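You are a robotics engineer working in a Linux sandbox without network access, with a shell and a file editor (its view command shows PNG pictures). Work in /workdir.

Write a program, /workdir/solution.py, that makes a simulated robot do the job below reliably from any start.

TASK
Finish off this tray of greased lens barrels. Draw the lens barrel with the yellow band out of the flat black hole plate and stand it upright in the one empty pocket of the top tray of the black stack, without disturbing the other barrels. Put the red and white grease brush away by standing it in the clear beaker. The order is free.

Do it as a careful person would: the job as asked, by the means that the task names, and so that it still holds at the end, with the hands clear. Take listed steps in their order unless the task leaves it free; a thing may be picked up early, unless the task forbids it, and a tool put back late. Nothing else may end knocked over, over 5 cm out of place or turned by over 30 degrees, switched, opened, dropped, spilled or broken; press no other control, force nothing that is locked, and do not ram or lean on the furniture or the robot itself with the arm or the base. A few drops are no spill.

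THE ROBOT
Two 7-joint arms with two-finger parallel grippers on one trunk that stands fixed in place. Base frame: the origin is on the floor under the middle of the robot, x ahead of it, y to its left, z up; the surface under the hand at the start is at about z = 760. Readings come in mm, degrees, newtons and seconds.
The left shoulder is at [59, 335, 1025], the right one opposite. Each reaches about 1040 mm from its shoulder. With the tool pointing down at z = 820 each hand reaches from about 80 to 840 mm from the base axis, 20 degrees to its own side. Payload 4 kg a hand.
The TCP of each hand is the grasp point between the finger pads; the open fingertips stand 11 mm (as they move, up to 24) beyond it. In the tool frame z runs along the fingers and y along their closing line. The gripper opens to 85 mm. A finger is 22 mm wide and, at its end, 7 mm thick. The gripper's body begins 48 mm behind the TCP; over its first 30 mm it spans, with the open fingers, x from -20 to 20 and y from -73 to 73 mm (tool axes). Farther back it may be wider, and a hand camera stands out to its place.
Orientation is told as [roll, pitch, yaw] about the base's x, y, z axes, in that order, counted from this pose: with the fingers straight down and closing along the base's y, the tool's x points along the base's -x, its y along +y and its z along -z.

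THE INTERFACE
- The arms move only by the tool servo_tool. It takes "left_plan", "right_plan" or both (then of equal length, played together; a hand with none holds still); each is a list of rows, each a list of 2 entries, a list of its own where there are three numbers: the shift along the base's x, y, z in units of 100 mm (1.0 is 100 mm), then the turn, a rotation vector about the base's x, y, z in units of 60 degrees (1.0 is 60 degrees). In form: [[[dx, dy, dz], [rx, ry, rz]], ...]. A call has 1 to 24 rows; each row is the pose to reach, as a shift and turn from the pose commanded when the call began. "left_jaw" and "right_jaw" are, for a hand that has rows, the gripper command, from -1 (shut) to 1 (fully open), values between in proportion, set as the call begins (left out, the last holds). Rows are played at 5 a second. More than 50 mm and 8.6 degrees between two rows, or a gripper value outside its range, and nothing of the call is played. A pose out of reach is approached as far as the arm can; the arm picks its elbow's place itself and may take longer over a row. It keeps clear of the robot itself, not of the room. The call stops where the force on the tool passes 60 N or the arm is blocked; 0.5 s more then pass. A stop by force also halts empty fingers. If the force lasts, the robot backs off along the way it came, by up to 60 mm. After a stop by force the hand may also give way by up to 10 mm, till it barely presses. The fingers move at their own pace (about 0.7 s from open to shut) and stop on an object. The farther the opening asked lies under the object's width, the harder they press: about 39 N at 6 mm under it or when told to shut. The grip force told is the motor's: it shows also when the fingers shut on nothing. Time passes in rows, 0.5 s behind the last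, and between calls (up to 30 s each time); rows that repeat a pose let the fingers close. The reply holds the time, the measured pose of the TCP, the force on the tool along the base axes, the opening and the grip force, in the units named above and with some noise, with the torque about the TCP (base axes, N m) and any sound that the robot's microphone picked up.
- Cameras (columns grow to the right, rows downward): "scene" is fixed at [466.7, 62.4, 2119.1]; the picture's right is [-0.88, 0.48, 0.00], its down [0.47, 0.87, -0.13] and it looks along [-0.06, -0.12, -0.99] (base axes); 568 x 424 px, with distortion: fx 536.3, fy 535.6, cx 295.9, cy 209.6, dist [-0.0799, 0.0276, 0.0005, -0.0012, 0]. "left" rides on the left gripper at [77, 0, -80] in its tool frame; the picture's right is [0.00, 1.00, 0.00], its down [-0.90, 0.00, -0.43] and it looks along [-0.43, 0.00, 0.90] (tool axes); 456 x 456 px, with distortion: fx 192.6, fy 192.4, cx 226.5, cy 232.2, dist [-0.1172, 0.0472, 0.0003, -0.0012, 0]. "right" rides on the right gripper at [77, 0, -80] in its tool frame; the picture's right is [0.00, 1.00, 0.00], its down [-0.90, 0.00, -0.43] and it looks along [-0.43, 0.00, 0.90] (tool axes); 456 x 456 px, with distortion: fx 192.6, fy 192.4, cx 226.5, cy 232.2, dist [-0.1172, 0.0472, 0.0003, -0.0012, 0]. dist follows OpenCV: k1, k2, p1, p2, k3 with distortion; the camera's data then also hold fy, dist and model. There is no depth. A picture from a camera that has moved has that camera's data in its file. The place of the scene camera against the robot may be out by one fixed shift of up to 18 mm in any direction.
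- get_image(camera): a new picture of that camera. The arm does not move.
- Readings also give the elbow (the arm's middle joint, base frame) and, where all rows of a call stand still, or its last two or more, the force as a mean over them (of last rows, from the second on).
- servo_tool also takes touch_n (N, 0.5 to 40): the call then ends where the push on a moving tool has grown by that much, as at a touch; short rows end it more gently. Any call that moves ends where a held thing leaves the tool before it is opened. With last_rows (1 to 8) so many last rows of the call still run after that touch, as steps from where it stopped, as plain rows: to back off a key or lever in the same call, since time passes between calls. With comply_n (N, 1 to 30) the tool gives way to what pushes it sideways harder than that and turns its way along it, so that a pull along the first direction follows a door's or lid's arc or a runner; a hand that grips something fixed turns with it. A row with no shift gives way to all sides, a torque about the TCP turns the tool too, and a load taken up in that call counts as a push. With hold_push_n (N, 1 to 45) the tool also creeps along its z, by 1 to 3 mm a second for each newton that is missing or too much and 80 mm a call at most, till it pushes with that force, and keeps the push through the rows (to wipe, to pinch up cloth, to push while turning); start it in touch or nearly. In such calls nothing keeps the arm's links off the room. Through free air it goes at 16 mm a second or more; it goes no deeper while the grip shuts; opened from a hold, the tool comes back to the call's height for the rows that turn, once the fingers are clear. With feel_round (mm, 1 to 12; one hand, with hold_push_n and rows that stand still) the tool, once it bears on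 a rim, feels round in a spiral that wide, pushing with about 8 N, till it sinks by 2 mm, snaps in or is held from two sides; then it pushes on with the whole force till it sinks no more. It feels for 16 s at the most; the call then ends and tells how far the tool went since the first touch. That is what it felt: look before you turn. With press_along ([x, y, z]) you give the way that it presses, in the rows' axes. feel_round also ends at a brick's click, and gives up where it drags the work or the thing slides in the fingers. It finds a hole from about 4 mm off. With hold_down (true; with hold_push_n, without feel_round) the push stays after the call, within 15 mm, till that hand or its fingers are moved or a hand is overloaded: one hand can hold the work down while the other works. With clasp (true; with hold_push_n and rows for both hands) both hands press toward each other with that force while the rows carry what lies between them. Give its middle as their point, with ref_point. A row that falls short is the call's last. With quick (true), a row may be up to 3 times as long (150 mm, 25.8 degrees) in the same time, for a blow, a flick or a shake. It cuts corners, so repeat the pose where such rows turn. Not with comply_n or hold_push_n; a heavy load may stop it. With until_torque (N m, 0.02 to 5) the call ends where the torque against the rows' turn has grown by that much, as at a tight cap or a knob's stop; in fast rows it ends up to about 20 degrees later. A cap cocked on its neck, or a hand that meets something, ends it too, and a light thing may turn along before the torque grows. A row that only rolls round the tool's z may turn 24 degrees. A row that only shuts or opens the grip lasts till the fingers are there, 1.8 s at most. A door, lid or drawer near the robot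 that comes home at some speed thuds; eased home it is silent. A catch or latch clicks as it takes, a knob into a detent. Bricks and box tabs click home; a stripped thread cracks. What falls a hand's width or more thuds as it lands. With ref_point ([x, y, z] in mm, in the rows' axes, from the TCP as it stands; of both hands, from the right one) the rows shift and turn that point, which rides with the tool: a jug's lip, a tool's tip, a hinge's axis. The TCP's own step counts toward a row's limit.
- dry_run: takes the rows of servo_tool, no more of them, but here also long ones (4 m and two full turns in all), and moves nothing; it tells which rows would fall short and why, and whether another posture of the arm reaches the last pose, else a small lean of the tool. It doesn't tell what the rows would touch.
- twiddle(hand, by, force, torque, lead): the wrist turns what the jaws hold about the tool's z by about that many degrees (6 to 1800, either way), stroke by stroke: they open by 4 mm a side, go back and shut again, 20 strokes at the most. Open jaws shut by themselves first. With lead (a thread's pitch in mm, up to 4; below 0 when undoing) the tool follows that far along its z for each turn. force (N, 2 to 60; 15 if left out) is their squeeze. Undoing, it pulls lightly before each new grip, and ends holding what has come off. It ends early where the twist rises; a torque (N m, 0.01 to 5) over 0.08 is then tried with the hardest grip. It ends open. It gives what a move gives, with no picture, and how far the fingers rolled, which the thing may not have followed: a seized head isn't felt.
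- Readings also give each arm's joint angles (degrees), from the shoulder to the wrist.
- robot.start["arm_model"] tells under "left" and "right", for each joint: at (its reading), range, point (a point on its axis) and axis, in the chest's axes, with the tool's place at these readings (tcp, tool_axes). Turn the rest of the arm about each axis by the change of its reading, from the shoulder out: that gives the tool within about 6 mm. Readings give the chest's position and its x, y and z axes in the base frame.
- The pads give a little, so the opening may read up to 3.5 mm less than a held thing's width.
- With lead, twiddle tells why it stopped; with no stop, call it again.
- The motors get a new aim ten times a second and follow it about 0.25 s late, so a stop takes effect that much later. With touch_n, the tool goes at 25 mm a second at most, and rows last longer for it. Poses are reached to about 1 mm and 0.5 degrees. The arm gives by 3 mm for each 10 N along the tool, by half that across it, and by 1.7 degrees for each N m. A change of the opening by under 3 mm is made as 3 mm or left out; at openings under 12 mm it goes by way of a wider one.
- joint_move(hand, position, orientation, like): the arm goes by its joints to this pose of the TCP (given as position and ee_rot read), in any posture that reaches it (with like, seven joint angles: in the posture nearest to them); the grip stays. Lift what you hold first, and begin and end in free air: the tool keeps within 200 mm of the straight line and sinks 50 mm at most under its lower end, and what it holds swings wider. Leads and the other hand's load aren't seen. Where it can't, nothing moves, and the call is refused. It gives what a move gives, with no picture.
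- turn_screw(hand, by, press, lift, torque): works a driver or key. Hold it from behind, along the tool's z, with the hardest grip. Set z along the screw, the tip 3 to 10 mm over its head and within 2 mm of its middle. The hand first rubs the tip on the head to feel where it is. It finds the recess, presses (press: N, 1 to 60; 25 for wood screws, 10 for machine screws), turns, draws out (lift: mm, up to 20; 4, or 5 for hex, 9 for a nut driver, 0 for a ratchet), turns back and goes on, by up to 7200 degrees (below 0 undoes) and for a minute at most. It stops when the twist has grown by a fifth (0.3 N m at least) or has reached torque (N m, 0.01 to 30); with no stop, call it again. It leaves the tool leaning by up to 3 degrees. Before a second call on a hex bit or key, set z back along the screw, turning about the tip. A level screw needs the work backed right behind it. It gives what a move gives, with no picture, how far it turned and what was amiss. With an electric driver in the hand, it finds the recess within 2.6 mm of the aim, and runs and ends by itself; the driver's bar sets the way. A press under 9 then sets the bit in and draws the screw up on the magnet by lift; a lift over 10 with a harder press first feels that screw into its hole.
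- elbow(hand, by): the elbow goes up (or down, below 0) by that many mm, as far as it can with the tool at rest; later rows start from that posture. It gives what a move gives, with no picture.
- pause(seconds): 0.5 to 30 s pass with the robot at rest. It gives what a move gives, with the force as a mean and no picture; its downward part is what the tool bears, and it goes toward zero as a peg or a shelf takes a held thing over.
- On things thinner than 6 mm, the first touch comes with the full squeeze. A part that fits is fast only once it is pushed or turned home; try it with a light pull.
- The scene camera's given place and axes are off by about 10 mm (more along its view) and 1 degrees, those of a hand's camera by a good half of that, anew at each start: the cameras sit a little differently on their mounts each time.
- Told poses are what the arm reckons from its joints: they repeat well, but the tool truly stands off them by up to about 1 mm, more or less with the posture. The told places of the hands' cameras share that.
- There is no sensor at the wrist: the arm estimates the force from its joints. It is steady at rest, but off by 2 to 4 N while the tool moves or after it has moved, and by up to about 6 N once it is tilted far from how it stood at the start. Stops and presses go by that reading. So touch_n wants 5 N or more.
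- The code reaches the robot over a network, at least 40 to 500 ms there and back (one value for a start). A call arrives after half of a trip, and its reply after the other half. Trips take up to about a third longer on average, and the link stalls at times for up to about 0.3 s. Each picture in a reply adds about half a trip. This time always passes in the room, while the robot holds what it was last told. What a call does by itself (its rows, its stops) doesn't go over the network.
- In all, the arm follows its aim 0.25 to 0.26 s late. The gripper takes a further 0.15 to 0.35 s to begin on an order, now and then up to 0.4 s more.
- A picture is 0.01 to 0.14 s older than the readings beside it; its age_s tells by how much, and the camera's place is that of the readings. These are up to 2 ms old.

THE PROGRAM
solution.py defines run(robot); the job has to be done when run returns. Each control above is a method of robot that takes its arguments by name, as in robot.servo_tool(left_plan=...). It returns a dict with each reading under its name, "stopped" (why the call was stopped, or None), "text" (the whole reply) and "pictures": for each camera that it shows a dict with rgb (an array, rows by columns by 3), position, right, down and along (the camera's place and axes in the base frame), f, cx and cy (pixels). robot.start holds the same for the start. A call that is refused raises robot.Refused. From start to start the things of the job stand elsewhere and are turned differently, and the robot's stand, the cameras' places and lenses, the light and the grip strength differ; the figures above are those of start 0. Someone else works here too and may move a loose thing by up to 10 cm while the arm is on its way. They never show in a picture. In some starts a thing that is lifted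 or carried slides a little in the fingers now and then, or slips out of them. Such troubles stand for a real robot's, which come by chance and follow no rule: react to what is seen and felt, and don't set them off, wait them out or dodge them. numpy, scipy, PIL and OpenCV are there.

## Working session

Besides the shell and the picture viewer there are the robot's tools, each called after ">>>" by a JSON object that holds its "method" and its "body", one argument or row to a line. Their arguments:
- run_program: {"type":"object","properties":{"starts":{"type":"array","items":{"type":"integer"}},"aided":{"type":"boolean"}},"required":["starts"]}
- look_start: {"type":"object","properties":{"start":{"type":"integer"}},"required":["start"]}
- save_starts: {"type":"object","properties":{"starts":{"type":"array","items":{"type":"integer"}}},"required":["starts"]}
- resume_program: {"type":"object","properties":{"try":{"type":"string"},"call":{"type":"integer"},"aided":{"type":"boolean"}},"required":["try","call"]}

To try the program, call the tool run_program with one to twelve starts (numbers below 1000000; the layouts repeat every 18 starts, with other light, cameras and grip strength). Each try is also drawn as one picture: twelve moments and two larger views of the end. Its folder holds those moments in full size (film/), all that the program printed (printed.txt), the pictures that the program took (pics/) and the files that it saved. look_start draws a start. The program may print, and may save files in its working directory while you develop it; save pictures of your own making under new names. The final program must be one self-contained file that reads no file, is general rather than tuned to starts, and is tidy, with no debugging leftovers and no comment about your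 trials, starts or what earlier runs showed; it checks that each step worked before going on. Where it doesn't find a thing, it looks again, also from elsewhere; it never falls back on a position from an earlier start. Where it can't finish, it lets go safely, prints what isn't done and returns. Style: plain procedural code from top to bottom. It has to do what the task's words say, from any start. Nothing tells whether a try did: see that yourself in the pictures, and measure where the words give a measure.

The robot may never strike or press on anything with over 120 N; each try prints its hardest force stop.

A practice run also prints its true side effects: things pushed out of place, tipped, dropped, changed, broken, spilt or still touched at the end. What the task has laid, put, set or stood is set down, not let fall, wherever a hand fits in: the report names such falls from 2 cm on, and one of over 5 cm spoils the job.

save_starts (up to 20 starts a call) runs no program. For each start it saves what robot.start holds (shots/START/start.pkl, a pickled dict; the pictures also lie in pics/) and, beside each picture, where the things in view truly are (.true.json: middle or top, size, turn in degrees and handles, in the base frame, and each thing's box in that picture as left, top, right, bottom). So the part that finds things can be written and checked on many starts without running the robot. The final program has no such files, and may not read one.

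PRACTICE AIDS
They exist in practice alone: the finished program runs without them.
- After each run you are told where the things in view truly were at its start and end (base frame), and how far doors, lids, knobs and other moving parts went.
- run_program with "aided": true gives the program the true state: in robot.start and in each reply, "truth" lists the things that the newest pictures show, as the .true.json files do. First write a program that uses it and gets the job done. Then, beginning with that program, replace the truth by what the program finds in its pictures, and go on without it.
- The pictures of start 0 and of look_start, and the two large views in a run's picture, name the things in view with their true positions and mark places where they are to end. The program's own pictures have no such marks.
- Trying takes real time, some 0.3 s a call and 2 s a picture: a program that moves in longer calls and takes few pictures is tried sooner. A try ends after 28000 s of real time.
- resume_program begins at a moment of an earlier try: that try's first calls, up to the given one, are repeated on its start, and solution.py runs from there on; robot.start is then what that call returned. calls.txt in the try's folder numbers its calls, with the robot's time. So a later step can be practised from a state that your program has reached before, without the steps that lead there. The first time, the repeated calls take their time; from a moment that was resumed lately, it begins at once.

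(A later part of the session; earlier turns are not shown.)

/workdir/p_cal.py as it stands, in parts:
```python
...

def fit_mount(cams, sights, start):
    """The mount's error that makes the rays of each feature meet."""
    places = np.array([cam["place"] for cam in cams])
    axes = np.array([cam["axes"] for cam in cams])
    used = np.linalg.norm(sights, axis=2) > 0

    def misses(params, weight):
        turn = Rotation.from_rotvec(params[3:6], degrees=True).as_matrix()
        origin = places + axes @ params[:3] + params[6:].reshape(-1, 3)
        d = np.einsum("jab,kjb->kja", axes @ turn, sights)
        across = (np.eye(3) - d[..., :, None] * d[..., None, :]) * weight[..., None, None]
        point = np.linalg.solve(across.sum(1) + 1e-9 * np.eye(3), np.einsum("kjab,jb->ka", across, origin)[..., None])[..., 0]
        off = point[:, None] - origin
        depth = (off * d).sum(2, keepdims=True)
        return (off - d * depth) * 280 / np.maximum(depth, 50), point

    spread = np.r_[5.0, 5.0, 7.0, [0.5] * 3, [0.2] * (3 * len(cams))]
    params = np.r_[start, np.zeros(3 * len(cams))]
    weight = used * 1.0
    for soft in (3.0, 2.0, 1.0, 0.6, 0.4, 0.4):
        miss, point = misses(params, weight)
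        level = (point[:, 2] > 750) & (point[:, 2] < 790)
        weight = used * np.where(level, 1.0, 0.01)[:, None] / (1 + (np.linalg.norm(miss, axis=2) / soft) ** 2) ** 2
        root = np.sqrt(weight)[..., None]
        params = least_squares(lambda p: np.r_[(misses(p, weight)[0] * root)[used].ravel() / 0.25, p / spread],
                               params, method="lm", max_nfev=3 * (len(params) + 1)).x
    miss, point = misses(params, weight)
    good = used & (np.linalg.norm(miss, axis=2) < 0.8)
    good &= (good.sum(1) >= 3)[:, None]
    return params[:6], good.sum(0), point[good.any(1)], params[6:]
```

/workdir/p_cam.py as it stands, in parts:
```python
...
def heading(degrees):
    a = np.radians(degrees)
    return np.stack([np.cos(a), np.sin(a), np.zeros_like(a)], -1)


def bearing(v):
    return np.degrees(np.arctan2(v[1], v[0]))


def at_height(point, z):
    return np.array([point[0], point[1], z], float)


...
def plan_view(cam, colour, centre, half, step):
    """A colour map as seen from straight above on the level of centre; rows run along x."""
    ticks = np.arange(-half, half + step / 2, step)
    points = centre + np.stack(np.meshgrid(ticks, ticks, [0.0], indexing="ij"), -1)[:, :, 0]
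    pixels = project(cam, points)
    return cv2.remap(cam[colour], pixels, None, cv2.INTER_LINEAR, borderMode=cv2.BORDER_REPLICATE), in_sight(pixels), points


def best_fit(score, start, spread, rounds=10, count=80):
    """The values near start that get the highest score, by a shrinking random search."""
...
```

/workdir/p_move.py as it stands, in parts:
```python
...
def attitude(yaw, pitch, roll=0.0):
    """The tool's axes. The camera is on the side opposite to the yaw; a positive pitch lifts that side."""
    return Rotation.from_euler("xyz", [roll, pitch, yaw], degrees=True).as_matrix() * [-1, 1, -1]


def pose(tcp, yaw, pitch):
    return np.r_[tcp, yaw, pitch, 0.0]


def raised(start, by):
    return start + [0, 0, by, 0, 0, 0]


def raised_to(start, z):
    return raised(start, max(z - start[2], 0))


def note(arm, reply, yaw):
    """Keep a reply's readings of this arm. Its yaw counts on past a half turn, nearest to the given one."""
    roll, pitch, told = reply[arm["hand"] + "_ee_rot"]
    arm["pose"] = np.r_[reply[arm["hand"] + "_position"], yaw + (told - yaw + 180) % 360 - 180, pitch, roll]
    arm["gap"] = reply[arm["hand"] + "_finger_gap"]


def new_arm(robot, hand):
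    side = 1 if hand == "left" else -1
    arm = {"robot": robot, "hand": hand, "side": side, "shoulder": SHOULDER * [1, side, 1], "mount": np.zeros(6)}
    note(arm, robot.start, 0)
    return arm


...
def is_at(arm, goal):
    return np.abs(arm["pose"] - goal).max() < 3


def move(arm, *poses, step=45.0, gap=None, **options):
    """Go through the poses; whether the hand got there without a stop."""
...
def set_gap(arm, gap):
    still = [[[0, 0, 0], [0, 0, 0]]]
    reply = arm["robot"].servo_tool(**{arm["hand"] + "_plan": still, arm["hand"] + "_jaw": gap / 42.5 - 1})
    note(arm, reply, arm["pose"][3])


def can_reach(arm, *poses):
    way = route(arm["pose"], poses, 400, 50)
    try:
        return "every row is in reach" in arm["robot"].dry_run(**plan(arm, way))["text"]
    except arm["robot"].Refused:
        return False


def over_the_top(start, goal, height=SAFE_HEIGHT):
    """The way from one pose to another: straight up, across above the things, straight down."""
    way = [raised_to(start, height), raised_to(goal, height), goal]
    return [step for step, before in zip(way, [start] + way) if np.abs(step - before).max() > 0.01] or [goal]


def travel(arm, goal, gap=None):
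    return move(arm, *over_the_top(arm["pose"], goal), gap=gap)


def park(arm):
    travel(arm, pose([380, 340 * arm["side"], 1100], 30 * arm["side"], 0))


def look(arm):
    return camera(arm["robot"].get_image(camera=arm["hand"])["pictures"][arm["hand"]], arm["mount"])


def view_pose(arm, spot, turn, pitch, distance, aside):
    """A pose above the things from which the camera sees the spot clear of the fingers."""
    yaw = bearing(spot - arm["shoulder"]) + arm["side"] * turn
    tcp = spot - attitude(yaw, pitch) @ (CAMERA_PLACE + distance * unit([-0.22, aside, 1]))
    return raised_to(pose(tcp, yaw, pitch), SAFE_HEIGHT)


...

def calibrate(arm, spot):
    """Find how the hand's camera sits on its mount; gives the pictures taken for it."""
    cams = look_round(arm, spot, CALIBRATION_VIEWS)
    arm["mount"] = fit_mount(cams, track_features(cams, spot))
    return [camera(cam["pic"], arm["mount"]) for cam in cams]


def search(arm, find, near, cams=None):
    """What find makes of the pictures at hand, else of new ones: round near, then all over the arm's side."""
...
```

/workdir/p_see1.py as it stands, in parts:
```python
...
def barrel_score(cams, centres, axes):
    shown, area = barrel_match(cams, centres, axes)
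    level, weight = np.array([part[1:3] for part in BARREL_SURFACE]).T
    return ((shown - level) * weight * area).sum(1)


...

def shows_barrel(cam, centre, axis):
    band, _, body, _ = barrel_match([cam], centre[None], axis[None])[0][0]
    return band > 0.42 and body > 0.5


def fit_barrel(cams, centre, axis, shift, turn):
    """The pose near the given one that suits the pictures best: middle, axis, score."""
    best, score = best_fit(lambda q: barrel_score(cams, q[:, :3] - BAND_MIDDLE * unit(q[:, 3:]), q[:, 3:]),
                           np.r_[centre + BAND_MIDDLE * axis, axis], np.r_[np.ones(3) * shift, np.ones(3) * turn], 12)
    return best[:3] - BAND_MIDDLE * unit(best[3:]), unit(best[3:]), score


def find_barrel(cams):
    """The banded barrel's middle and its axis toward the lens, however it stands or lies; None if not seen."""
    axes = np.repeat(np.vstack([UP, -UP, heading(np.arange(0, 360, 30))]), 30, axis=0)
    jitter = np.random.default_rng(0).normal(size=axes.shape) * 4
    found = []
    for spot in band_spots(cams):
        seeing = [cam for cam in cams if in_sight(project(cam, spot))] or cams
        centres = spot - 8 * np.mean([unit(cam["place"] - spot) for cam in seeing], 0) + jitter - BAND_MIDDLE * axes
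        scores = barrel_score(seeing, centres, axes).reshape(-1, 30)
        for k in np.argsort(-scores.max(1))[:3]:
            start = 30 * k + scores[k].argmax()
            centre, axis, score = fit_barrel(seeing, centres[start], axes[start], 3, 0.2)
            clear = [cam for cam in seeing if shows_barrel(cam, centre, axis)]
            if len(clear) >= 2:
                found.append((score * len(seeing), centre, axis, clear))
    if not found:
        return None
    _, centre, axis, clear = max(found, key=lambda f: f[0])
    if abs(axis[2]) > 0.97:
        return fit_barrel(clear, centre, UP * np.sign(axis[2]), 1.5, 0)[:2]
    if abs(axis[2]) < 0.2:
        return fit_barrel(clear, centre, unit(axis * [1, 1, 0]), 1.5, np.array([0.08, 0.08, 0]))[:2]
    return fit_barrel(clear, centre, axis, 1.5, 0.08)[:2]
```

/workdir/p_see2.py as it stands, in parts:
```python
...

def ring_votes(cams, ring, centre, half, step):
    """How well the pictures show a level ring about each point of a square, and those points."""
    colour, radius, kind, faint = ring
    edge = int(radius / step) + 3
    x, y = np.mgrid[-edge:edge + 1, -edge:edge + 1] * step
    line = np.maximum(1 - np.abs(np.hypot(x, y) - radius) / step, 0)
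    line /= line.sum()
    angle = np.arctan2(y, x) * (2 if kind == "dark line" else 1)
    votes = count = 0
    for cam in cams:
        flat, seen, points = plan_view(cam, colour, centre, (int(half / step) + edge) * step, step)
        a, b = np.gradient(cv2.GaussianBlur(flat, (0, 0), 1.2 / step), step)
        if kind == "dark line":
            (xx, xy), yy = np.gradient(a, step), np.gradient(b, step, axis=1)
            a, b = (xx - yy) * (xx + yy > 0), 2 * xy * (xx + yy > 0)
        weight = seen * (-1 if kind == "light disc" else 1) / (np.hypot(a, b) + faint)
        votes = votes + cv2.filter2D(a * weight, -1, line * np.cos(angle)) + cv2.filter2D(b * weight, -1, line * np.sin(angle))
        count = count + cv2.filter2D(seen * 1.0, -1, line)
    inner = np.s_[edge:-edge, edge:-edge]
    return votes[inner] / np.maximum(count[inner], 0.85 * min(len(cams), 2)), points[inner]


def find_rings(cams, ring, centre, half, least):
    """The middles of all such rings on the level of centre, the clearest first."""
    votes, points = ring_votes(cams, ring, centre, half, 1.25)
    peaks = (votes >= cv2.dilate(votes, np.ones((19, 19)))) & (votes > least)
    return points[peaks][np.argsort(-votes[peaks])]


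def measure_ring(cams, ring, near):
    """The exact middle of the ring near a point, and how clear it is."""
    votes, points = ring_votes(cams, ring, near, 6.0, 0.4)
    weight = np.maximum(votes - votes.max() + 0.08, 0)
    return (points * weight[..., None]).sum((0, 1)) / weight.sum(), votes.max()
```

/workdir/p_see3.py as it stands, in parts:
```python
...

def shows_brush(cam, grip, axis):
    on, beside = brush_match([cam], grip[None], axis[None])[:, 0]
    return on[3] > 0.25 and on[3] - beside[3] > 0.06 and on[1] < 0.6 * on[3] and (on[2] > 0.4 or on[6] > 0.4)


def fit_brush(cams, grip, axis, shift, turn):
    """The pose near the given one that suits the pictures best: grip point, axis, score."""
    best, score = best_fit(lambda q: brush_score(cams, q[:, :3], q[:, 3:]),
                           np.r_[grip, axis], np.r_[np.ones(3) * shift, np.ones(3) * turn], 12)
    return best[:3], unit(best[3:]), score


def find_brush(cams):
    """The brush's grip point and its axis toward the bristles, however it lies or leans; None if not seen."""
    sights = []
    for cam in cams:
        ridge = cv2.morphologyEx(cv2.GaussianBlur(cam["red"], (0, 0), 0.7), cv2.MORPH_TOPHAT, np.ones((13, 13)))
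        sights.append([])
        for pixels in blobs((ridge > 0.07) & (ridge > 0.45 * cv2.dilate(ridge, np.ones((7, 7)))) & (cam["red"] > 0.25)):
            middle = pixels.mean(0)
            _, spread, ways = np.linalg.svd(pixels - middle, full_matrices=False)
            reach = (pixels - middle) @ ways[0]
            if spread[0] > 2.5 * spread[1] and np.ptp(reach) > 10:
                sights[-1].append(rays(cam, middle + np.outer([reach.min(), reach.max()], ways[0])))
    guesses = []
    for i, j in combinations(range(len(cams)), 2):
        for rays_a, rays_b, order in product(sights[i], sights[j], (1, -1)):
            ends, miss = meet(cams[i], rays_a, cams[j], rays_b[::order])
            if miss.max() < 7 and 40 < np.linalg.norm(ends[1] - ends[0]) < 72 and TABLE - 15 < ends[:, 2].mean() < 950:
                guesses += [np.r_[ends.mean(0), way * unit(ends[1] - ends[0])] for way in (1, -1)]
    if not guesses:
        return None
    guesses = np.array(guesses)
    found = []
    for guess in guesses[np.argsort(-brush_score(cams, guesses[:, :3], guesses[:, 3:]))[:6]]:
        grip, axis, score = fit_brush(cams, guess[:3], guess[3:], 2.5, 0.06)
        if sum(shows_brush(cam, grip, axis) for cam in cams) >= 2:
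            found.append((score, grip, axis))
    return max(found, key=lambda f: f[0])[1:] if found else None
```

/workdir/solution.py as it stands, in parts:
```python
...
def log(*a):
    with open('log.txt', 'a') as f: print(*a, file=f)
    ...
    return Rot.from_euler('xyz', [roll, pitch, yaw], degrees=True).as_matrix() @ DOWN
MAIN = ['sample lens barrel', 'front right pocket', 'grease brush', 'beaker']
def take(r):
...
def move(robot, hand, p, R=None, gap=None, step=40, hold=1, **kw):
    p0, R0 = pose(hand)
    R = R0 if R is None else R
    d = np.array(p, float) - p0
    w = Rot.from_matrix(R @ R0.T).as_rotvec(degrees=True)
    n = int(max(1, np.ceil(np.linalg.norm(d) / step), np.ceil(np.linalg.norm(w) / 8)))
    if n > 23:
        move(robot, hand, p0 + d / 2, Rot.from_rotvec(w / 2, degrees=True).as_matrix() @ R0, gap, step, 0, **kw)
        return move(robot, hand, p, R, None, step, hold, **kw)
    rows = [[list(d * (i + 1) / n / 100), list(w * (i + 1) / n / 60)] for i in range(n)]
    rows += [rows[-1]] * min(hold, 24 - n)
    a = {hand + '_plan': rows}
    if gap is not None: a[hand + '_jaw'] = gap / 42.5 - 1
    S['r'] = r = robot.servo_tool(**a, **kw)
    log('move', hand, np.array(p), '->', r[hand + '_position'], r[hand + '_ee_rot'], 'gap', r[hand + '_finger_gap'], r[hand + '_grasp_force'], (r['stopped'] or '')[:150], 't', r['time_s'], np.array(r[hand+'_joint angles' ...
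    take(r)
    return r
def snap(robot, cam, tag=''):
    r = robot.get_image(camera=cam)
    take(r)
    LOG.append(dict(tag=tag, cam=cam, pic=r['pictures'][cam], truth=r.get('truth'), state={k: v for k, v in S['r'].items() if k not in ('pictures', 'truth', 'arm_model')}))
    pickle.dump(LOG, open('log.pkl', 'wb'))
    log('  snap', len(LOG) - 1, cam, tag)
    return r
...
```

View /workdir/v/a.png

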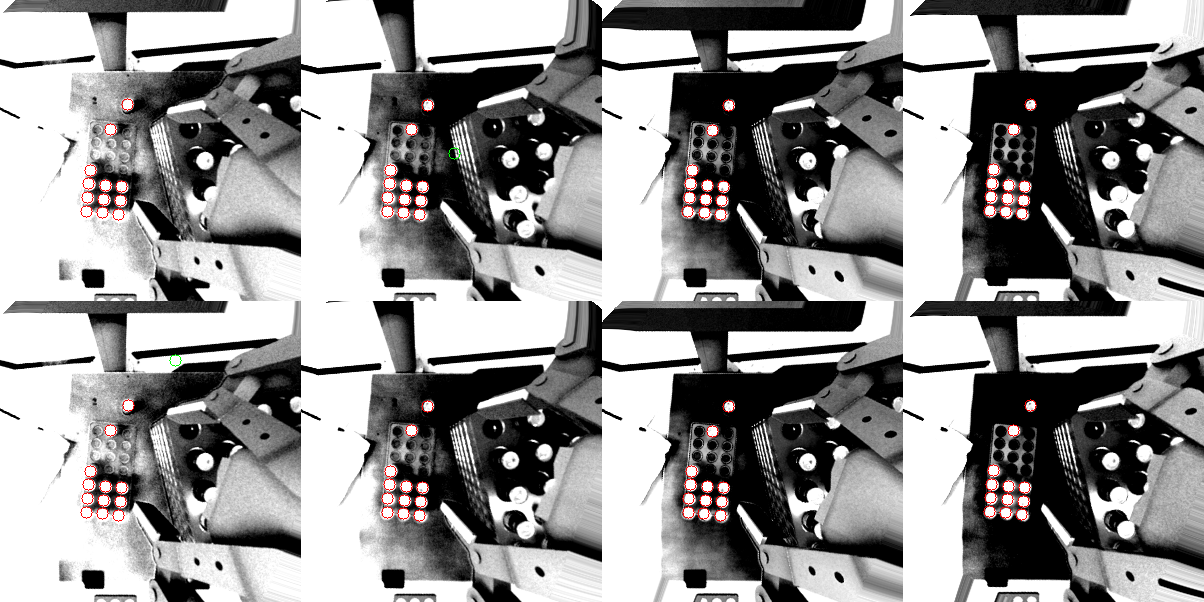

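```bash
cd /workdir && cp p_cal.py v/p_cal_old.py && cp p_see2.py v/p_see2_old.py && python3 - <<'EOF'
import re
s=open('p_cal.py').read()
s=s.replace("def fit_mount(cams, sights, start):","def fit_mount(cams, sights):")
s=s.replace("params = np.r_[start, np.zeros(3 * len(cams))]","params = np.zeros(len(spread))")
s=s[:s.index("    miss, point = misses(params, weight)\n    good =")]+"    return params[:6]\n"
open('p_cal.py','w').write(s)
s=open('p_see2.py').read()
s=s[s.index("def ring_votes"):]
s='''# Level rings to look for: height, colour map, radius, kind and the contrast that counts as faint.
MAT_LENS = (MAT + 35, "glass", 11.4, "light disc", 0.015)
TRAY_LENS = (TRAY_TOP + 17, "light", 11.3, "light disc", 0.03)
POCKET = (TRAY_TOP, "light", 13.7, "dark disc", 0.015)
RIM = (BEAKER_RIM, "light", BEAKER_RADIUS, "dark line", 0.004)


'''+s
s=s.replace("colour, radius, kind, faint = ring","level, colour, radius, kind, faint = ring")
s=s.replace("plan_view(cam, colour, centre, (int","plan_view(cam, colour, at_height(centre, level), (int")
s=s.replace('''def find_rings(cams, ring, centre, half, least):
    """The middles of all such rings on the level of centre, the clearest first."""
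    votes, points = ring_votes(cams, ring, centre, half, 1.25)''','''def find_rings(cams, ring, least):
    """The middles of all such rings below the cameras, the clearest first."""
    votes, points = ring_votes(cams, ring, np.mean([cam["place"] for cam in cams], 0), 360, 1.25)''')
s+='''

def find_tray(cams):
    """The empty pocket and the lens tops of the barrels round it; None if not seen."""
    tops = find_rings(cams, TRAY_LENS, 0.6)
    for pocket in find_rings(cams, POCKET, 0.65):
        apart = np.linalg.norm((tops - pocket)[:, :2], axis=1)
        if (apart < 55).sum() >= 2 and apart.min() > 35:
            return {"pocket": measure_ring(cams, POCKET, pocket)[0], "tops": tops[apart < 280]}
    return None


def find_beaker(cams):
    """The middle of the beaker's rim; None if not seen."""
    rims = find_rings(cams, RIM, 0.4)
    return measure_ring(cams, RIM, rims[0])[0] if len(rims) else None
'''
open('p_see2.py','w').write(s)
EOF
cat > p_head.py <<'EOF'
"""Seat the lens barrel with the yellow band in the top tray, and stand the grease brush in the beaker.

Lengths are in mm and angles in degrees, in the base frame. The left hand moves the barrel, the right one the brush.
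"""
from itertools import combinations, product

import cv2
import numpy as np
from scipy.optimize import least_squares
from scipy.spatial.transform import Rotation

UP = np.array([0.0, 0.0, 1.0])
SHOULDER = np.array([59.0, 335.0, 1025.0])
CAMERA_PLACE = np.array([77.0, 0.0, -80.0])
FINGER_ROW = 252

TABLE, MAT, TRAY_TOP = 760.0, 772.0, 872.0
BARREL_HALF, BARREL_RADIUS, LENS_RADIUS, BAND_MIDDLE = 18.0, 12.0, 10.7, 7.0
BEAKER_FLOOR, BEAKER_RIM, BEAKER_RADIUS = 764.0, 854.0, 34.5

SAFE_HEIGHT, CARRY_HEIGHT = 980.0, 940.0
ATTEMPTS = 10
EOF
cat > p_job1.py <<'EOF'
# ---------------------------------------------------------------- The barrel

BARREL_OPEN, BARREL_SHUT, BARREL_HELD = 38.0, 14.0, 17.0
MAP_CELLS, MAP_CELL = 1100, 2.0

# The hand as boxes in the tool frame: x from, x to, half width, z from, z to.
HAND_BOXES = [(-11, 11, BARREL_OPEN / 2 + 8, -14, 24), (-20, 20, 45, -28, -14), (-20, 20, 58, -42, -28),
              (-20, 20, 70, -100, -42), (-42, 42, 42, -240, -100), (-58, -30, 25, -125, -85), (20, 98, 16, -120, -80)]
HAND_POINTS = np.array([point for x0, x1, half, z0, z1 in HAND_BOXES for point in product(
    *[np.linspace(a, b, int((b - a) / 12) + 2) for a, b in [(x0, x1), (-half, half), (z0, z1)]])])


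def map_cells(points):
    return np.clip(np.round(points[..., :2] / MAP_CELL) + MAP_CELLS // 2, 0, MAP_CELLS - 1).astype(np.int32)


def height_map(tray, others):
    """How high the stack and the other barrels stand, seen from above and with a margin."""
    heights = np.zeros((MAP_CELLS, MAP_CELLS), np.float32)
    middle, size, angle = cv2.minAreaRect(map_cells(np.vstack([tray["tops"], tray["pocket"]])))
    cv2.fillConvexPoly(heights, cv2.boxPoints((middle, np.add(size, 76 / MAP_CELL), angle)).astype(np.int32), TRAY_TOP - 3)
    for top in list(others) + list(tray["tops"]):
        disc = cv2.circle(np.zeros_like(heights), map_cells(top).tolist(), int(16 / MAP_CELL), top[2] + 4, -1)
        heights = np.maximum(heights, disc)
    return heights.T


def is_clear(heights, hand):
    points = hand[:3] + HAND_POINTS @ attitude(*hand[3:]).T
    return (points[:, 2] > heights[tuple(map_cells(points).T)]).all()


def bare_spots(cams, near):
    """Places on the mat with nothing close by; roomy and near ones first."""
    plans = [plan_view(cam, "red", at_height(near, MAT), 320, 4.0) for cam in cams]
    bare = np.any([(flat > 0.2) & seen for flat, seen, _ in plans], 0)
    room = 4.0 * cv2.distanceTransform(np.pad(bare, 1).astype(np.uint8), cv2.DIST_L2, 5)[1:-1:4, 1:-1:4]
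    spots = plans[0][2][::4, ::4][room > 36]
    return spots[np.argsort(np.linalg.norm(spots - near, axis=1) - 8 * room[room > 36])]


def hand_for(place, held, yaw, pitch):
    """The hand's pose that brings a point of the tool frame to this place."""
    return pose(place - attitude(yaw, pitch) @ held, yaw, pitch)


def barrel_in_fingers(upright):
    """Where the barrel's middle belongs in the tool frame, given the pitch at which it would stand upright.

    The pads leave 20 mm of its far end free and reach 10.5 mm past its axis.
    """
    sin, cos = np.sin(np.radians(upright)), np.cos(np.radians(upright))
    way, sin, cos = -np.sign(sin * cos), abs(sin), abs(cos)
    return (np.array([way * sin, 0, cos]) * (11 * sin + 24 * cos + 2)
            + np.array([-way * cos, 0, sin]) * (11 * cos + 24 * sin - 10.5))


def barrel_grips(centre, axis, heights):
    """The free grips, each with where it can bring the barrel; the most useful first.

    Lean is how the barrel is then set on the mat (0 upright, 90 lying, 180 on its lens); None stands for the pocket.
    """
    yaws = np.arange(15, 300, 15) if abs(axis[2]) > 0.97 else (bearing(axis) + np.array([30, 210])) % 360 - 30
    grips = []
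    for yaw, pitch in product(yaws, [0, *range(-45, 66, 10)]):
        x, _, z = axis @ attitude(yaw, pitch)
        upright = np.degrees(np.arctan2(x, -z))
        held = barrel_in_fingers(upright)
        take = hand_for(centre, held, yaw, pitch)
        if not is_clear(heights, take):
            continue
        for rank, lean in [(0, None), (1, 0), (2, 90), (2, -90), (3, 180)]:
            last = (upright - (lean or 0) + 180) % 360 - 180
            if abs(last) < 36 or (lean is not None and -46 < last < 66):
                cost = 1000 * rank + abs(yaw - 30) / 10 + ((pitch - 10 * (rank > 0)) ** 2 + (last - 10 * (rank > 0)) ** 2) / 40
                grips.append({"cost": cost, "take": take, "held": held, "upright": upright, "lean": lean, "pitch": last})
    return sorted(grips, key=lambda grip: grip["cost"])


def plan_barrel(arm, centre, axis, pocket, spots, heights):
    """A grip that the arm can reach, with the place and the yaw for setting the barrel down; None if there is none."""
    for grip in barrel_grips(centre, axis, heights)[:60]:
        take, held, lean = grip["take"], grip["held"], grip["lean"]
        way_in = over_the_top(arm["pose"], take)
        if not can_reach(arm, *way_in):
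            continue
        places = [pocket] if lean is None else spots + UP * (BARREL_RADIUS if abs(lean) == 90 else BARREL_HALF)
        yaws = sorted(range(30, 151, 15), key=lambda yaw: abs(yaw - (take[3] if lean is None else 90)))
        pitches = [grip["pitch"]] + ([] if lean is None else [0] if lean == 0 else [-35, 55])
        free = ((place, yaw) for place, yaw in product(places, yaws)
                if all(is_clear(heights, hand_for(place, held, yaw, pitch)) for pitch in pitches))
        for place, yaw in islice(free, 8):
            if can_reach(arm, *way_in, *over_the_top(take, hand_for(place, held, yaw, grip["pitch"]), CARRY_HEIGHT)):
                return dict(grip, place=place, yaw=yaw)
    return None


def see_held_barrel(arm, cam, held, upright):
    """The barrel's top end in the tool frame and its upright pitch, as four numbers fitted near the given pose."""
    tcp, axes = arm["pose"][:3], attitude(*arm["pose"][3:])

    def score(tries):
        ways = heading(tries[:, 3] - 90)[:, [0, 2, 1]] @ axes.T
        return barrel_score([cam], tcp + tries[:, :3] @ axes.T - 12 * ways, ways)

    return best_fit(score, np.r_[held + 12 * heading(upright - 90)[[0, 2, 1]], upright], [2, 1, 2, 5], 12)[0]


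def take_barrel(arm, centre, axis, grip):
    """Look at the barrel from close by and close the fingers on it; whether it is held."""
    if not travel(arm, raised(grip["take"], 38), gap=BARREL_OPEN):
        return False
    cam = look(arm)
    seen = fit_barrel([cam], centre, axis, np.array([2, 2, 0]), 0)[0]
    if not shows_barrel(cam, seen, axis) or np.linalg.norm(seen - centre) > 6:
        return False
    take = hand_for(seen, grip["held"], *grip["take"][3:5])
    move(arm, raised(take, 30), take, step=4, touch_n=8)
    if np.abs(arm["pose"] - take).max() > 5:
        return False
    set_gap(arm, BARREL_SHUT)
    return BARREL_HELD < arm["gap"] < 2 * BARREL_RADIUS + 3


def lower_barrel(arm, goal):
    """Bring the barrel down by touch; whether it is still held and came all the way."""
    if move(arm, *over_the_top(arm["pose"], raised(goal, 26), CARRY_HEIGHT)) and arm["gap"] > BARREL_HELD:
        move(arm, raised(goal, -2.5), step=4, touch_n=6)
    return arm["gap"] > BARREL_HELD and np.abs(arm["pose"] - goal).max() < 6


def carry_barrel(arm, grip):
    """Take the held barrel to its place; if it won't go in there, back to where it was. Whether the place was as seen."""
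    start, place, yaw, held, slid = arm["pose"], grip["place"], grip["yaw"], grip["held"], np.zeros(4)
    before = see_held_barrel(arm, look(arm), held, grip["upright"])
    hover = hand_for(place, held, yaw, grip["pitch"])
    if grip["lean"] is None:
        beside = [hover + np.r_[45 * heading(yaw + turn), 0, 0, 0] for turn in (-70, 70)]
        hover = min(beside, key=lambda hand: np.linalg.norm((hand - start)[:2]))
    move(arm, *over_the_top(start, raised_to(hover, CARRY_HEIGHT), CARRY_HEIGHT))
    if arm["gap"] < BARREL_HELD:
        return True
    cam = look(arm)
    slid = see_held_barrel(arm, cam, held, grip["upright"]) - before
    slid *= np.abs(slid) > [2, np.inf, 2, 6]
    held = held + slid[:3] + 12 * (heading(grip["upright"] - 90) - heading(grip["upright"] + slid[3] - 90))[[0, 2, 1]]
    as_seen = True
    if grip["lean"] is None:
        place, clearness = measure_ring([cam], POCKET, place)
        as_seen = clearness > 0.7
    if not (as_seen and lower_barrel(arm, hand_for(place, held, yaw, min(grip["pitch"] + slid[3], 66)))):
        if arm["gap"] > BARREL_HELD:
            lower_barrel(arm, hand_for(start[:3] + attitude(*start[3:]) @ grip["held"], held, start[3], start[4] + slid[3]))
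    return as_seen


def seat_barrel(arm):
    """Get the banded barrel into the empty pocket; gives what went wrong, or None."""
    near, tray = WORK_SPOTS["left"], None
    cams = calibrate(arm, near)
    others, tops = find_rings(cams, MAT_LENS, 0.52), find_rings(cams, TRAY_LENS, 0.6)
    tray_spot = np.median(tops, 0) if len(tops) else near
    for attempts_left in range(ATTEMPTS, -1, -1):
        barrel, cams = search(arm, find_barrel, near, cams)
        if barrel is None:
            return "it was not found"
        centre, axis = barrel
        if tray and axis[2] > 0.97 and np.linalg.norm(centre - tray["pocket"]) < 7:
            return None
        if not attempts_left:
            return "every attempt failed"
        tray = tray or search(arm, find_tray, tray_spot)[0]
        if tray is None:
            return "the empty pocket was not found"
        others = np.vstack([others, find_rings(cams, MAT_LENS, 0.52)])
        others = others[np.linalg.norm((others - centre)[:, :2], axis=1) > 18]
        grip = plan_barrel(arm, centre, axis, tray["pocket"], bare_spots(cams, centre), height_map(tray, others))
        if grip is None:
            return "the hand has no room to take it"
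        near, cams = centre, None
        if take_barrel(arm, centre, axis, grip):
            if not carry_barrel(arm, grip):
                tray = None
            near = arm["pose"][:3] + attitude(*arm["pose"][3:]) @ grip["held"]
            near[2] = min(near[2], TRAY_TOP)
        set_gap(arm, BARREL_OPEN)
EOF
cat > p_job2.py <<'EOF'
# ---------------------------------------------------------------- The brush

BRUSH_OPEN, BRUSH_HELD, BRUSH_LENGTH, BRUSH_SLOPE = 20.0, 4.0, 210.0, 64.0
WATCH_VIEW = (155, 50, 330, 0)


def stands_in(beaker, grip, axis):
    ends = grip + np.outer([-BRUSH_GRIP, BRUSH_LENGTH - BRUSH_GRIP], axis)
    foot = ends[ends[:, 2].argmin()]
    return (abs(axis[2]) > 0.7 and foot[2] < BEAKER_FLOOR + 15
            and np.linalg.norm((foot - beaker)[:2]) < BEAKER_RADIUS + 3)


def brush_hand(grip, axis, along, depth):
    """The hand's pose across the brush, with its camera on the bristles' side and the brush at this depth."""
    yaw = (bearing(axis) + 140) % 360 - 320
    return hand_for(grip + along * axis, np.array([0, 0, depth]), yaw, np.degrees(np.arcsin(axis[2])))


def take_brush(arm, grip, axis, along):
    """Look at the brush from close by and close the fingers on it; its grip point and axis in the tool frame, or None."""
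    for depth in (150, 60):
        hand = brush_hand(grip, axis, along, depth)
        if not (travel(arm, hand, gap=BRUSH_OPEN) if depth > 100 else move(arm, hand)):
            return None
        cam = look(arm)
        seen, way, _ = fit_brush([cam], grip, axis, np.array([2, 2, 0]), np.array([0.02, 0.02, 0]))
        if not shows_brush(cam, seen, way) or np.linalg.norm(seen - grip) > 8:
            return None
        grip, axis = seen, way
    move(arm, brush_hand(grip, axis, along, 52), brush_hand(grip, axis, along, 14), step=3, touch_n=6)
    axes = attitude(*arm["pose"][3:])
    if (grip - arm["pose"][:3]) @ axes[:, 2] > 26:
        return None
    move(arm, raised(arm["pose"], 0.6))
    set_gap(arm, 0)
    return ((grip - arm["pose"][:3]) @ axes, axis @ axes) if BRUSH_HELD < arm["gap"] < 13 else None


def brush_on_foot(place, held, yaw):
    """The hand's pose that has the tip of the handle at this place and the brush leaning away from the hand."""
    grip, axis = held
    pitch = np.clip(BRUSH_SLOPE - np.degrees(np.arctan2(-axis[2], axis[0])), 45, 80)
    return hand_for(place, grip - BRUSH_GRIP * axis, yaw, pitch)


def carry_brush(arm, held, beaker, watcher, watch, clearness):
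    """Stand the held brush in the beaker while the other hand's camera watches; else lay it back where it was."""
    start = arm["pose"]
    yaw = bearing(beaker - arm["shoulder"]) - 170
    hover = brush_on_foot(beaker + 22 * UP, held, yaw)
    if move(arm, *over_the_top(start, hover, hover[2])) and arm["gap"] > BRUSH_HELD:
        if not is_at(watcher, watch):
            travel(watcher, watch)
        cams = [look(watcher), look(arm)]
        rim, still_clear = measure_ring(cams[:1], RIM, beaker)
        tcp, axes = arm["pose"][:3], attitude(*arm["pose"][3:])
        grip, axis, _ = fit_brush(cams, tcp + axes @ held[0], axes @ held[1], 2, 0.05)
        if shows_brush(cams[0], grip, axis):
            held = (grip - tcp) @ axes, axis @ axes
        if still_clear > 0.6 * clearness:
            seat = brush_on_foot(at_height(beaker, BEAKER_FLOOR) + 20 * heading(yaw), held, yaw)
            if move(arm, brush_on_foot(beaker + 10 * UP, held, yaw), raised(seat, 12), step=25):
                move(arm, raised(seat, -6), step=3, touch_n=5)
            if arm["gap"] > BRUSH_HELD and arm["pose"][2] < seat[2] + 10:
                set_gap(arm, 40)
                move(arm, hand_for(arm["pose"][:3], np.array([0, 0, 80]), *arm["pose"][3:5]))
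                return beaker + 30 * UP
    park(watcher)
    if arm["gap"] > BRUSH_HELD and move(arm, *over_the_top(arm["pose"], raised(start, 15), hover[2])):
        move(arm, raised(start, -3), step=3, touch_n=5)
    set_gap(arm, BRUSH_OPEN)
    return at_height(arm["pose"], TABLE)


def stand_brush(arm, watcher):
    """Get the brush into the beaker; gives what went wrong, or None."""
    near, misses = WORK_SPOTS["right"], 0
    beaker = at_height(near + [250, -100, 0], BEAKER_RIM)
    cams = calibrate(arm, near)
    for attempts_left in range(ATTEMPTS, -1, -1):
        brush, cams = search(arm, find_brush, near, cams)
        if brush is None:
            return "it was not found"
        grip, axis = brush
        beaker = search(arm, find_beaker, beaker, cams if abs(axis[2]) > 0.7 else None)[0]
        if beaker is None:
            return "the beaker was not found"
        if stands_in(beaker, grip, axis):
            return None
        if not attempts_left:
            return "every attempt failed"
        park(arm)
        watch = view_pose(watcher, beaker, *WATCH_VIEW)
        travel(watcher, watch)
        clearness = measure_ring([look(watcher)], RIM, beaker)[1]
        if np.linalg.norm((grip - watch[:3])[:2]) < 230:
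            park(watcher)
        held = take_brush(arm, grip, axis, (0, 13, 23)[misses % 3])
        if held is None:
            near, misses = grip, misses + 1
            set_gap(arm, BRUSH_OPEN)
        else:
            near = carry_brush(arm, held, beaker, watcher, watch, clearness)
        park(watcher)
        cams = None


# ---------------------------------------------------------------- The job

def run(robot):
    left, right = new_arm(robot, "left"), new_arm(robot, "right")
    park(right)
    trouble = seat_barrel(left)
    if trouble:
        print("Not done: the barrel with the yellow band is not in the tray;", trouble + ".")
    park(left)
    trouble = stand_brush(right, left)
    if trouble:
        print("Not done: the brush is not in the beaker;", trouble + ".")
    park(right)
EOF
sed -i 's/from itertools import combinations, product/from itertools import combinations, islice, product/' p_head.py
sed -i 's/^BENCH_SPOTS = .*/WORK_SPOTS = {"left": np.array([530, 30, 768.0]), "right": np.array([530, -90, 768.0])}\n&/' p_move.py
cat > devwrap.py <<'EOF'


# ================= dev only =================
import pickle as _pk, time as _time, traceback as _tb, json as _json
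np.set_printoptions(precision=1, suppress=True, linewidth=220)
_L, _T, _ST, _TXT = [], {}, {}, []
_MAIN = ['sample lens barrel', 'front right pocket', 'grease brush', 'beaker']
_CTX = []
def _log(*a): _TXT.append('%6.1f ' % _ST.get('time_s', 0) + ' '.join(str(x) for x in a))
def _at(n):
    t = _T.get(n); return np.full(3, np.nan) if t is None else np.array(t.get('centre', t.get('top')), float)
def _take(r):
    for x in r.get('truth') or []:
        old = _T.get(x['name']); c = x.get('centre', x.get('top'))
        if x['name'] in _MAIN and (not old or np.linalg.norm(np.subtract(c, old.get('centre', old.get('top')))) > 1.5 or old.get('tilt') != x.get('tilt')):
            _log('      T', x['name'], c, x.get('yaw'), x.get('tilt'))
        _T[x['name']] = x
class _Proxy:
    def __init__(s, robot):
        s.r, s.start, s.Refused = robot, robot.start, robot.Refused
        _ST.update({k: v for k, v in robot.start.items() if k not in ('pictures', 'truth', 'arm_model')}); _take(robot.start)
    def servo_tool(s, **k):
        h = 'left' if 'left_plan' in k else 'right'
        r = _inject(s, h, k) or s.r.servo_tool(**k)
        _ST.update({a: v for a, v in r.items() if a not in ('pictures', 'truth', 'arm_model')})
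        ex = [l[:110] for l in r['text'].split('\n') if 'reach' in l or 'heard' in l or 'short' in l]
        _log('  ', h[0], len(k[h + '_plan']), np.array(r[h + '_position']), np.array(r[h + '_ee_rot']), 'gap', r[h + '_finger_gap'], 'F', np.array(r[h + '_wrist_force']), np.array(r[h + '_joint angles']).round().astype(int), (r['stopped'] or '')[:90], ex or '')
        if r['stopped'] and 'as much as was asked' not in r['stopped']: print('%.0f' % r['time_s'], _CTX[-1:], r['stopped'][:80])
        _take(r); return r
    def get_image(s, camera):
        r = s.r.get_image(camera=camera); _take(r)
        tag = _CTX[-1] if _CTX else ''
        _L.append(dict(tag=tag, cam=camera, pic=r['pictures'][camera], truth=r.get('truth'), state=dict(_ST)))
        _log('   pic', len(_L) - 1, camera, tag); return r
    def dry_run(s, **k):
        r = s.r.dry_run(**k)
        if 'every row' not in r['text']: _log('   dry', r['text'][:160].replace('\n', ' '))
        return r
def _short(v):
    if isinstance(v, dict): return {k: _short(x) for k, x in v.items() if k != 'robot'} if 'pic' not in v else 'cam'
    if isinstance(v, (list, tuple)): return [_short(x) for x in v][:8]
    if isinstance(v, np.ndarray): return v.round(2).tolist() if v.size < 8 else 'array%s' % (v.shape,)
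    return round(float(v), 2) if isinstance(v, (float, np.floating)) else v
def _trace(name, ctx):
    f = globals()[name]
    def g(*a, **k):
        if ctx: _CTX.append(name); _log('>', name)
        t = _time.process_time()
        try: v = f(*a, **k)
        finally:
            if ctx: _CTX.pop()
        if name == 'calibrate': _log('  mount', a[0]['mount'].round(2).tolist()); _ST['mount_' + a[0]['hand']] = a[0]['mount']
        else: _log(' =', name, a[1][:2] if name in ('measure_ring', 'find_rings') else '', _short(v), 'cpu %.2f' % (_time.process_time() - t))
        return v
    globals()[name] = g
for _n in ['calibrate', 'take_barrel', 'carry_barrel', 'lower_barrel', 'take_brush', 'carry_brush', 'seat_barrel', 'stand_brush']: _trace(_n, True)
for _n in ['find_barrel', 'find_brush', 'find_tray', 'find_beaker', 'plan_barrel', 'measure_ring', 'find_rings', 'see_held_barrel']: _trace(_n, False)
def _trace_in(name):
    f = globals()[name]
    def g(*a, **k):
        import sys
        v = f(*a, **k)
        if sys._getframe(1).f_code.co_name.startswith(('take_', 'carry_')): _log(' =', name, _short(v))
        return v
    globals()[name] = g
for _n in ['fit_barrel', 'fit_brush', 'shows_barrel', 'shows_brush']: _trace_in(_n)
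def _inject(s, h, k): return None
_run = run
def run(robot):
    try: _run(_Proxy(robot))
    except Exception: print(_tb.format_exc()[-900:])
    open('log.txt', 'w').write('\n'.join(_TXT) + '\n'); _pk.dump(_L, open('log.pkl', 'wb'))
    n = lambda s: sum(('> ' + s) in l for l in _TXT)
    print('t %.0f pics %d takes %d/%d' % (_ST['time_s'], len(_L), n('take_barrel'), n('take_brush')))
EOF
cat > build.sh <<'EOF'
#!/bin/bash
# build.sh [extra dev files]  -> solution.py
cd /workdir
python3 - "$@" <<'PY'
import sys
parts=[open(f+'.py').read().strip('\n') for f in ['p_head','p_cam','p_cal','p_see1','p_see2','p_see3','p_move','p_job1','p_job2']]
s='\n\n\n'.join(parts)+'\n'
for f in sys.argv[1:]: s+=open(f).read()
open('solution.py','w').write(s)
compile(s,'solution.py','exec')
PY
EOF
chmod +x build.sh && ./build.sh devwrap.py && python3 -c "
import solution as s; print(len(s.HAND_POINTS))"; wc -l solution.py
```

```text
2113
961 solution.py
```

```bash
cd /workdir && python3 - <<'EOF'
s=open('p_move.py').read()
a=s.index("    way = [raised_to(start, height), raised_to(goal, height), goal]")
b=s.index("def travel")
s=s[:a]+"    return [raised_to(end, height) for end in (start, goal) if end[2] < height - 2] + [goal]\n\n\n"+s[b:]
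open('p_move.py','w').write(s)
EOF
./build.sh devwrap.py
```

```text
(no output)
```

>>> {"method": "run_program", "body": {
  "starts": [1],
  "aided": true
}}

```text
start 1: the program ran to its end; ended at 147 s after 89 calls; force stops 0; side effects: none; picture: runs/010_start1/film.png
truly, at the start (base frame, mm): sample lens barrel middle [484.0, 44.0, 790.0], turned -90.0 degrees; front right pocket top [488.0, 167.0, 854.0], turned -77.0 degrees; grease brush middle [434.0, -211.0, 764.0], turned 65.0 degrees; beaker top [750.0, -170.0, 764.0], turned -90.0 degrees; lens barrel middle [478.0, 211.0, 872.0], turned -90.0 degrees; lens barrel middle [468.0, 255.0, 872.0], turned -90.0 degrees; lens barrel middle [533.0, 178.0, 872.0], turned -90.0 degrees; lens barrel middle [523.0, 222.0, 872.0], turned -90.0 degrees; lens barrel middle [513.0, 265.0, 872.0], turned -90.0 degrees; lens barrel middle [458.0, 299.0, 872.0], turned -90.0 degrees; lens barrel middle [578.0, 188.0, 872.0], turned -90.0 degrees; lens barrel middle [568.0, 232.0, 872.0], turned -90.0 degrees; lens barrel middle [503.0, 309.0, 872.0], turned -90.0 degrees; lens barrel middle [558.0, 276.0, 872.0], turned -90.0 degrees; top blister tray middle [562.0, 253.0, 862.0], turned -77.0 degrees; lens barrel middle [548.0, 320.0, 872.0], turned -90.0 degrees
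truly, at the end (base frame, mm): sample lens barrel middle [487.0, 165.0, 872.0], turned -90.0 degrees; front right pocket top [488.0, 167.0, 854.0], turned -77.0 degrees; grease brush middle [773.0, -157.0, 854.0], turned 24.0 degrees; beaker top [750.0, -170.0, 764.0], turned -90.0 degrees; lens barrel middle [458.0, 299.0, 872.0], turned -90.0 degrees; lens barrel middle [468.0, 255.0, 872.0], turned -90.0 degrees; lens barrel middle [503.0, 309.0, 872.0], turned -90.0 degrees; lens barrel middle [513.0, 265.0, 872.0], turned -90.0 degrees; lens barrel middle [478.0, 211.0, 872.0], turned -90.0 degrees; lens barrel middle [548.0, 320.0, 872.0], turned -90.0 degrees; lens barrel middle [523.0, 222.0, 872.0], turned -90.0 degrees; lens barrel middle [558.0, 276.0, 872.0], turned -90.0 degrees; top blister tray middle [562.0, 253.0, 862.0], turned -77.0 degrees; grease dish middle [527.0, -186.0, 773.0], turned -90.0 degrees; lens barrel middle [568.0, 232.0, 872.0], turned -90.0 degrees; black mesh dust cover middle [461.0, -372.0, 793.0], its own corners [[397.0, -328.0, 762.0], [359.0, -434.0, 762.0], [556.0, -470.0, 765.0], [555.0, -279.0, 762.0]], 66% lying open
t 147 pics 36 takes 1/1
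```

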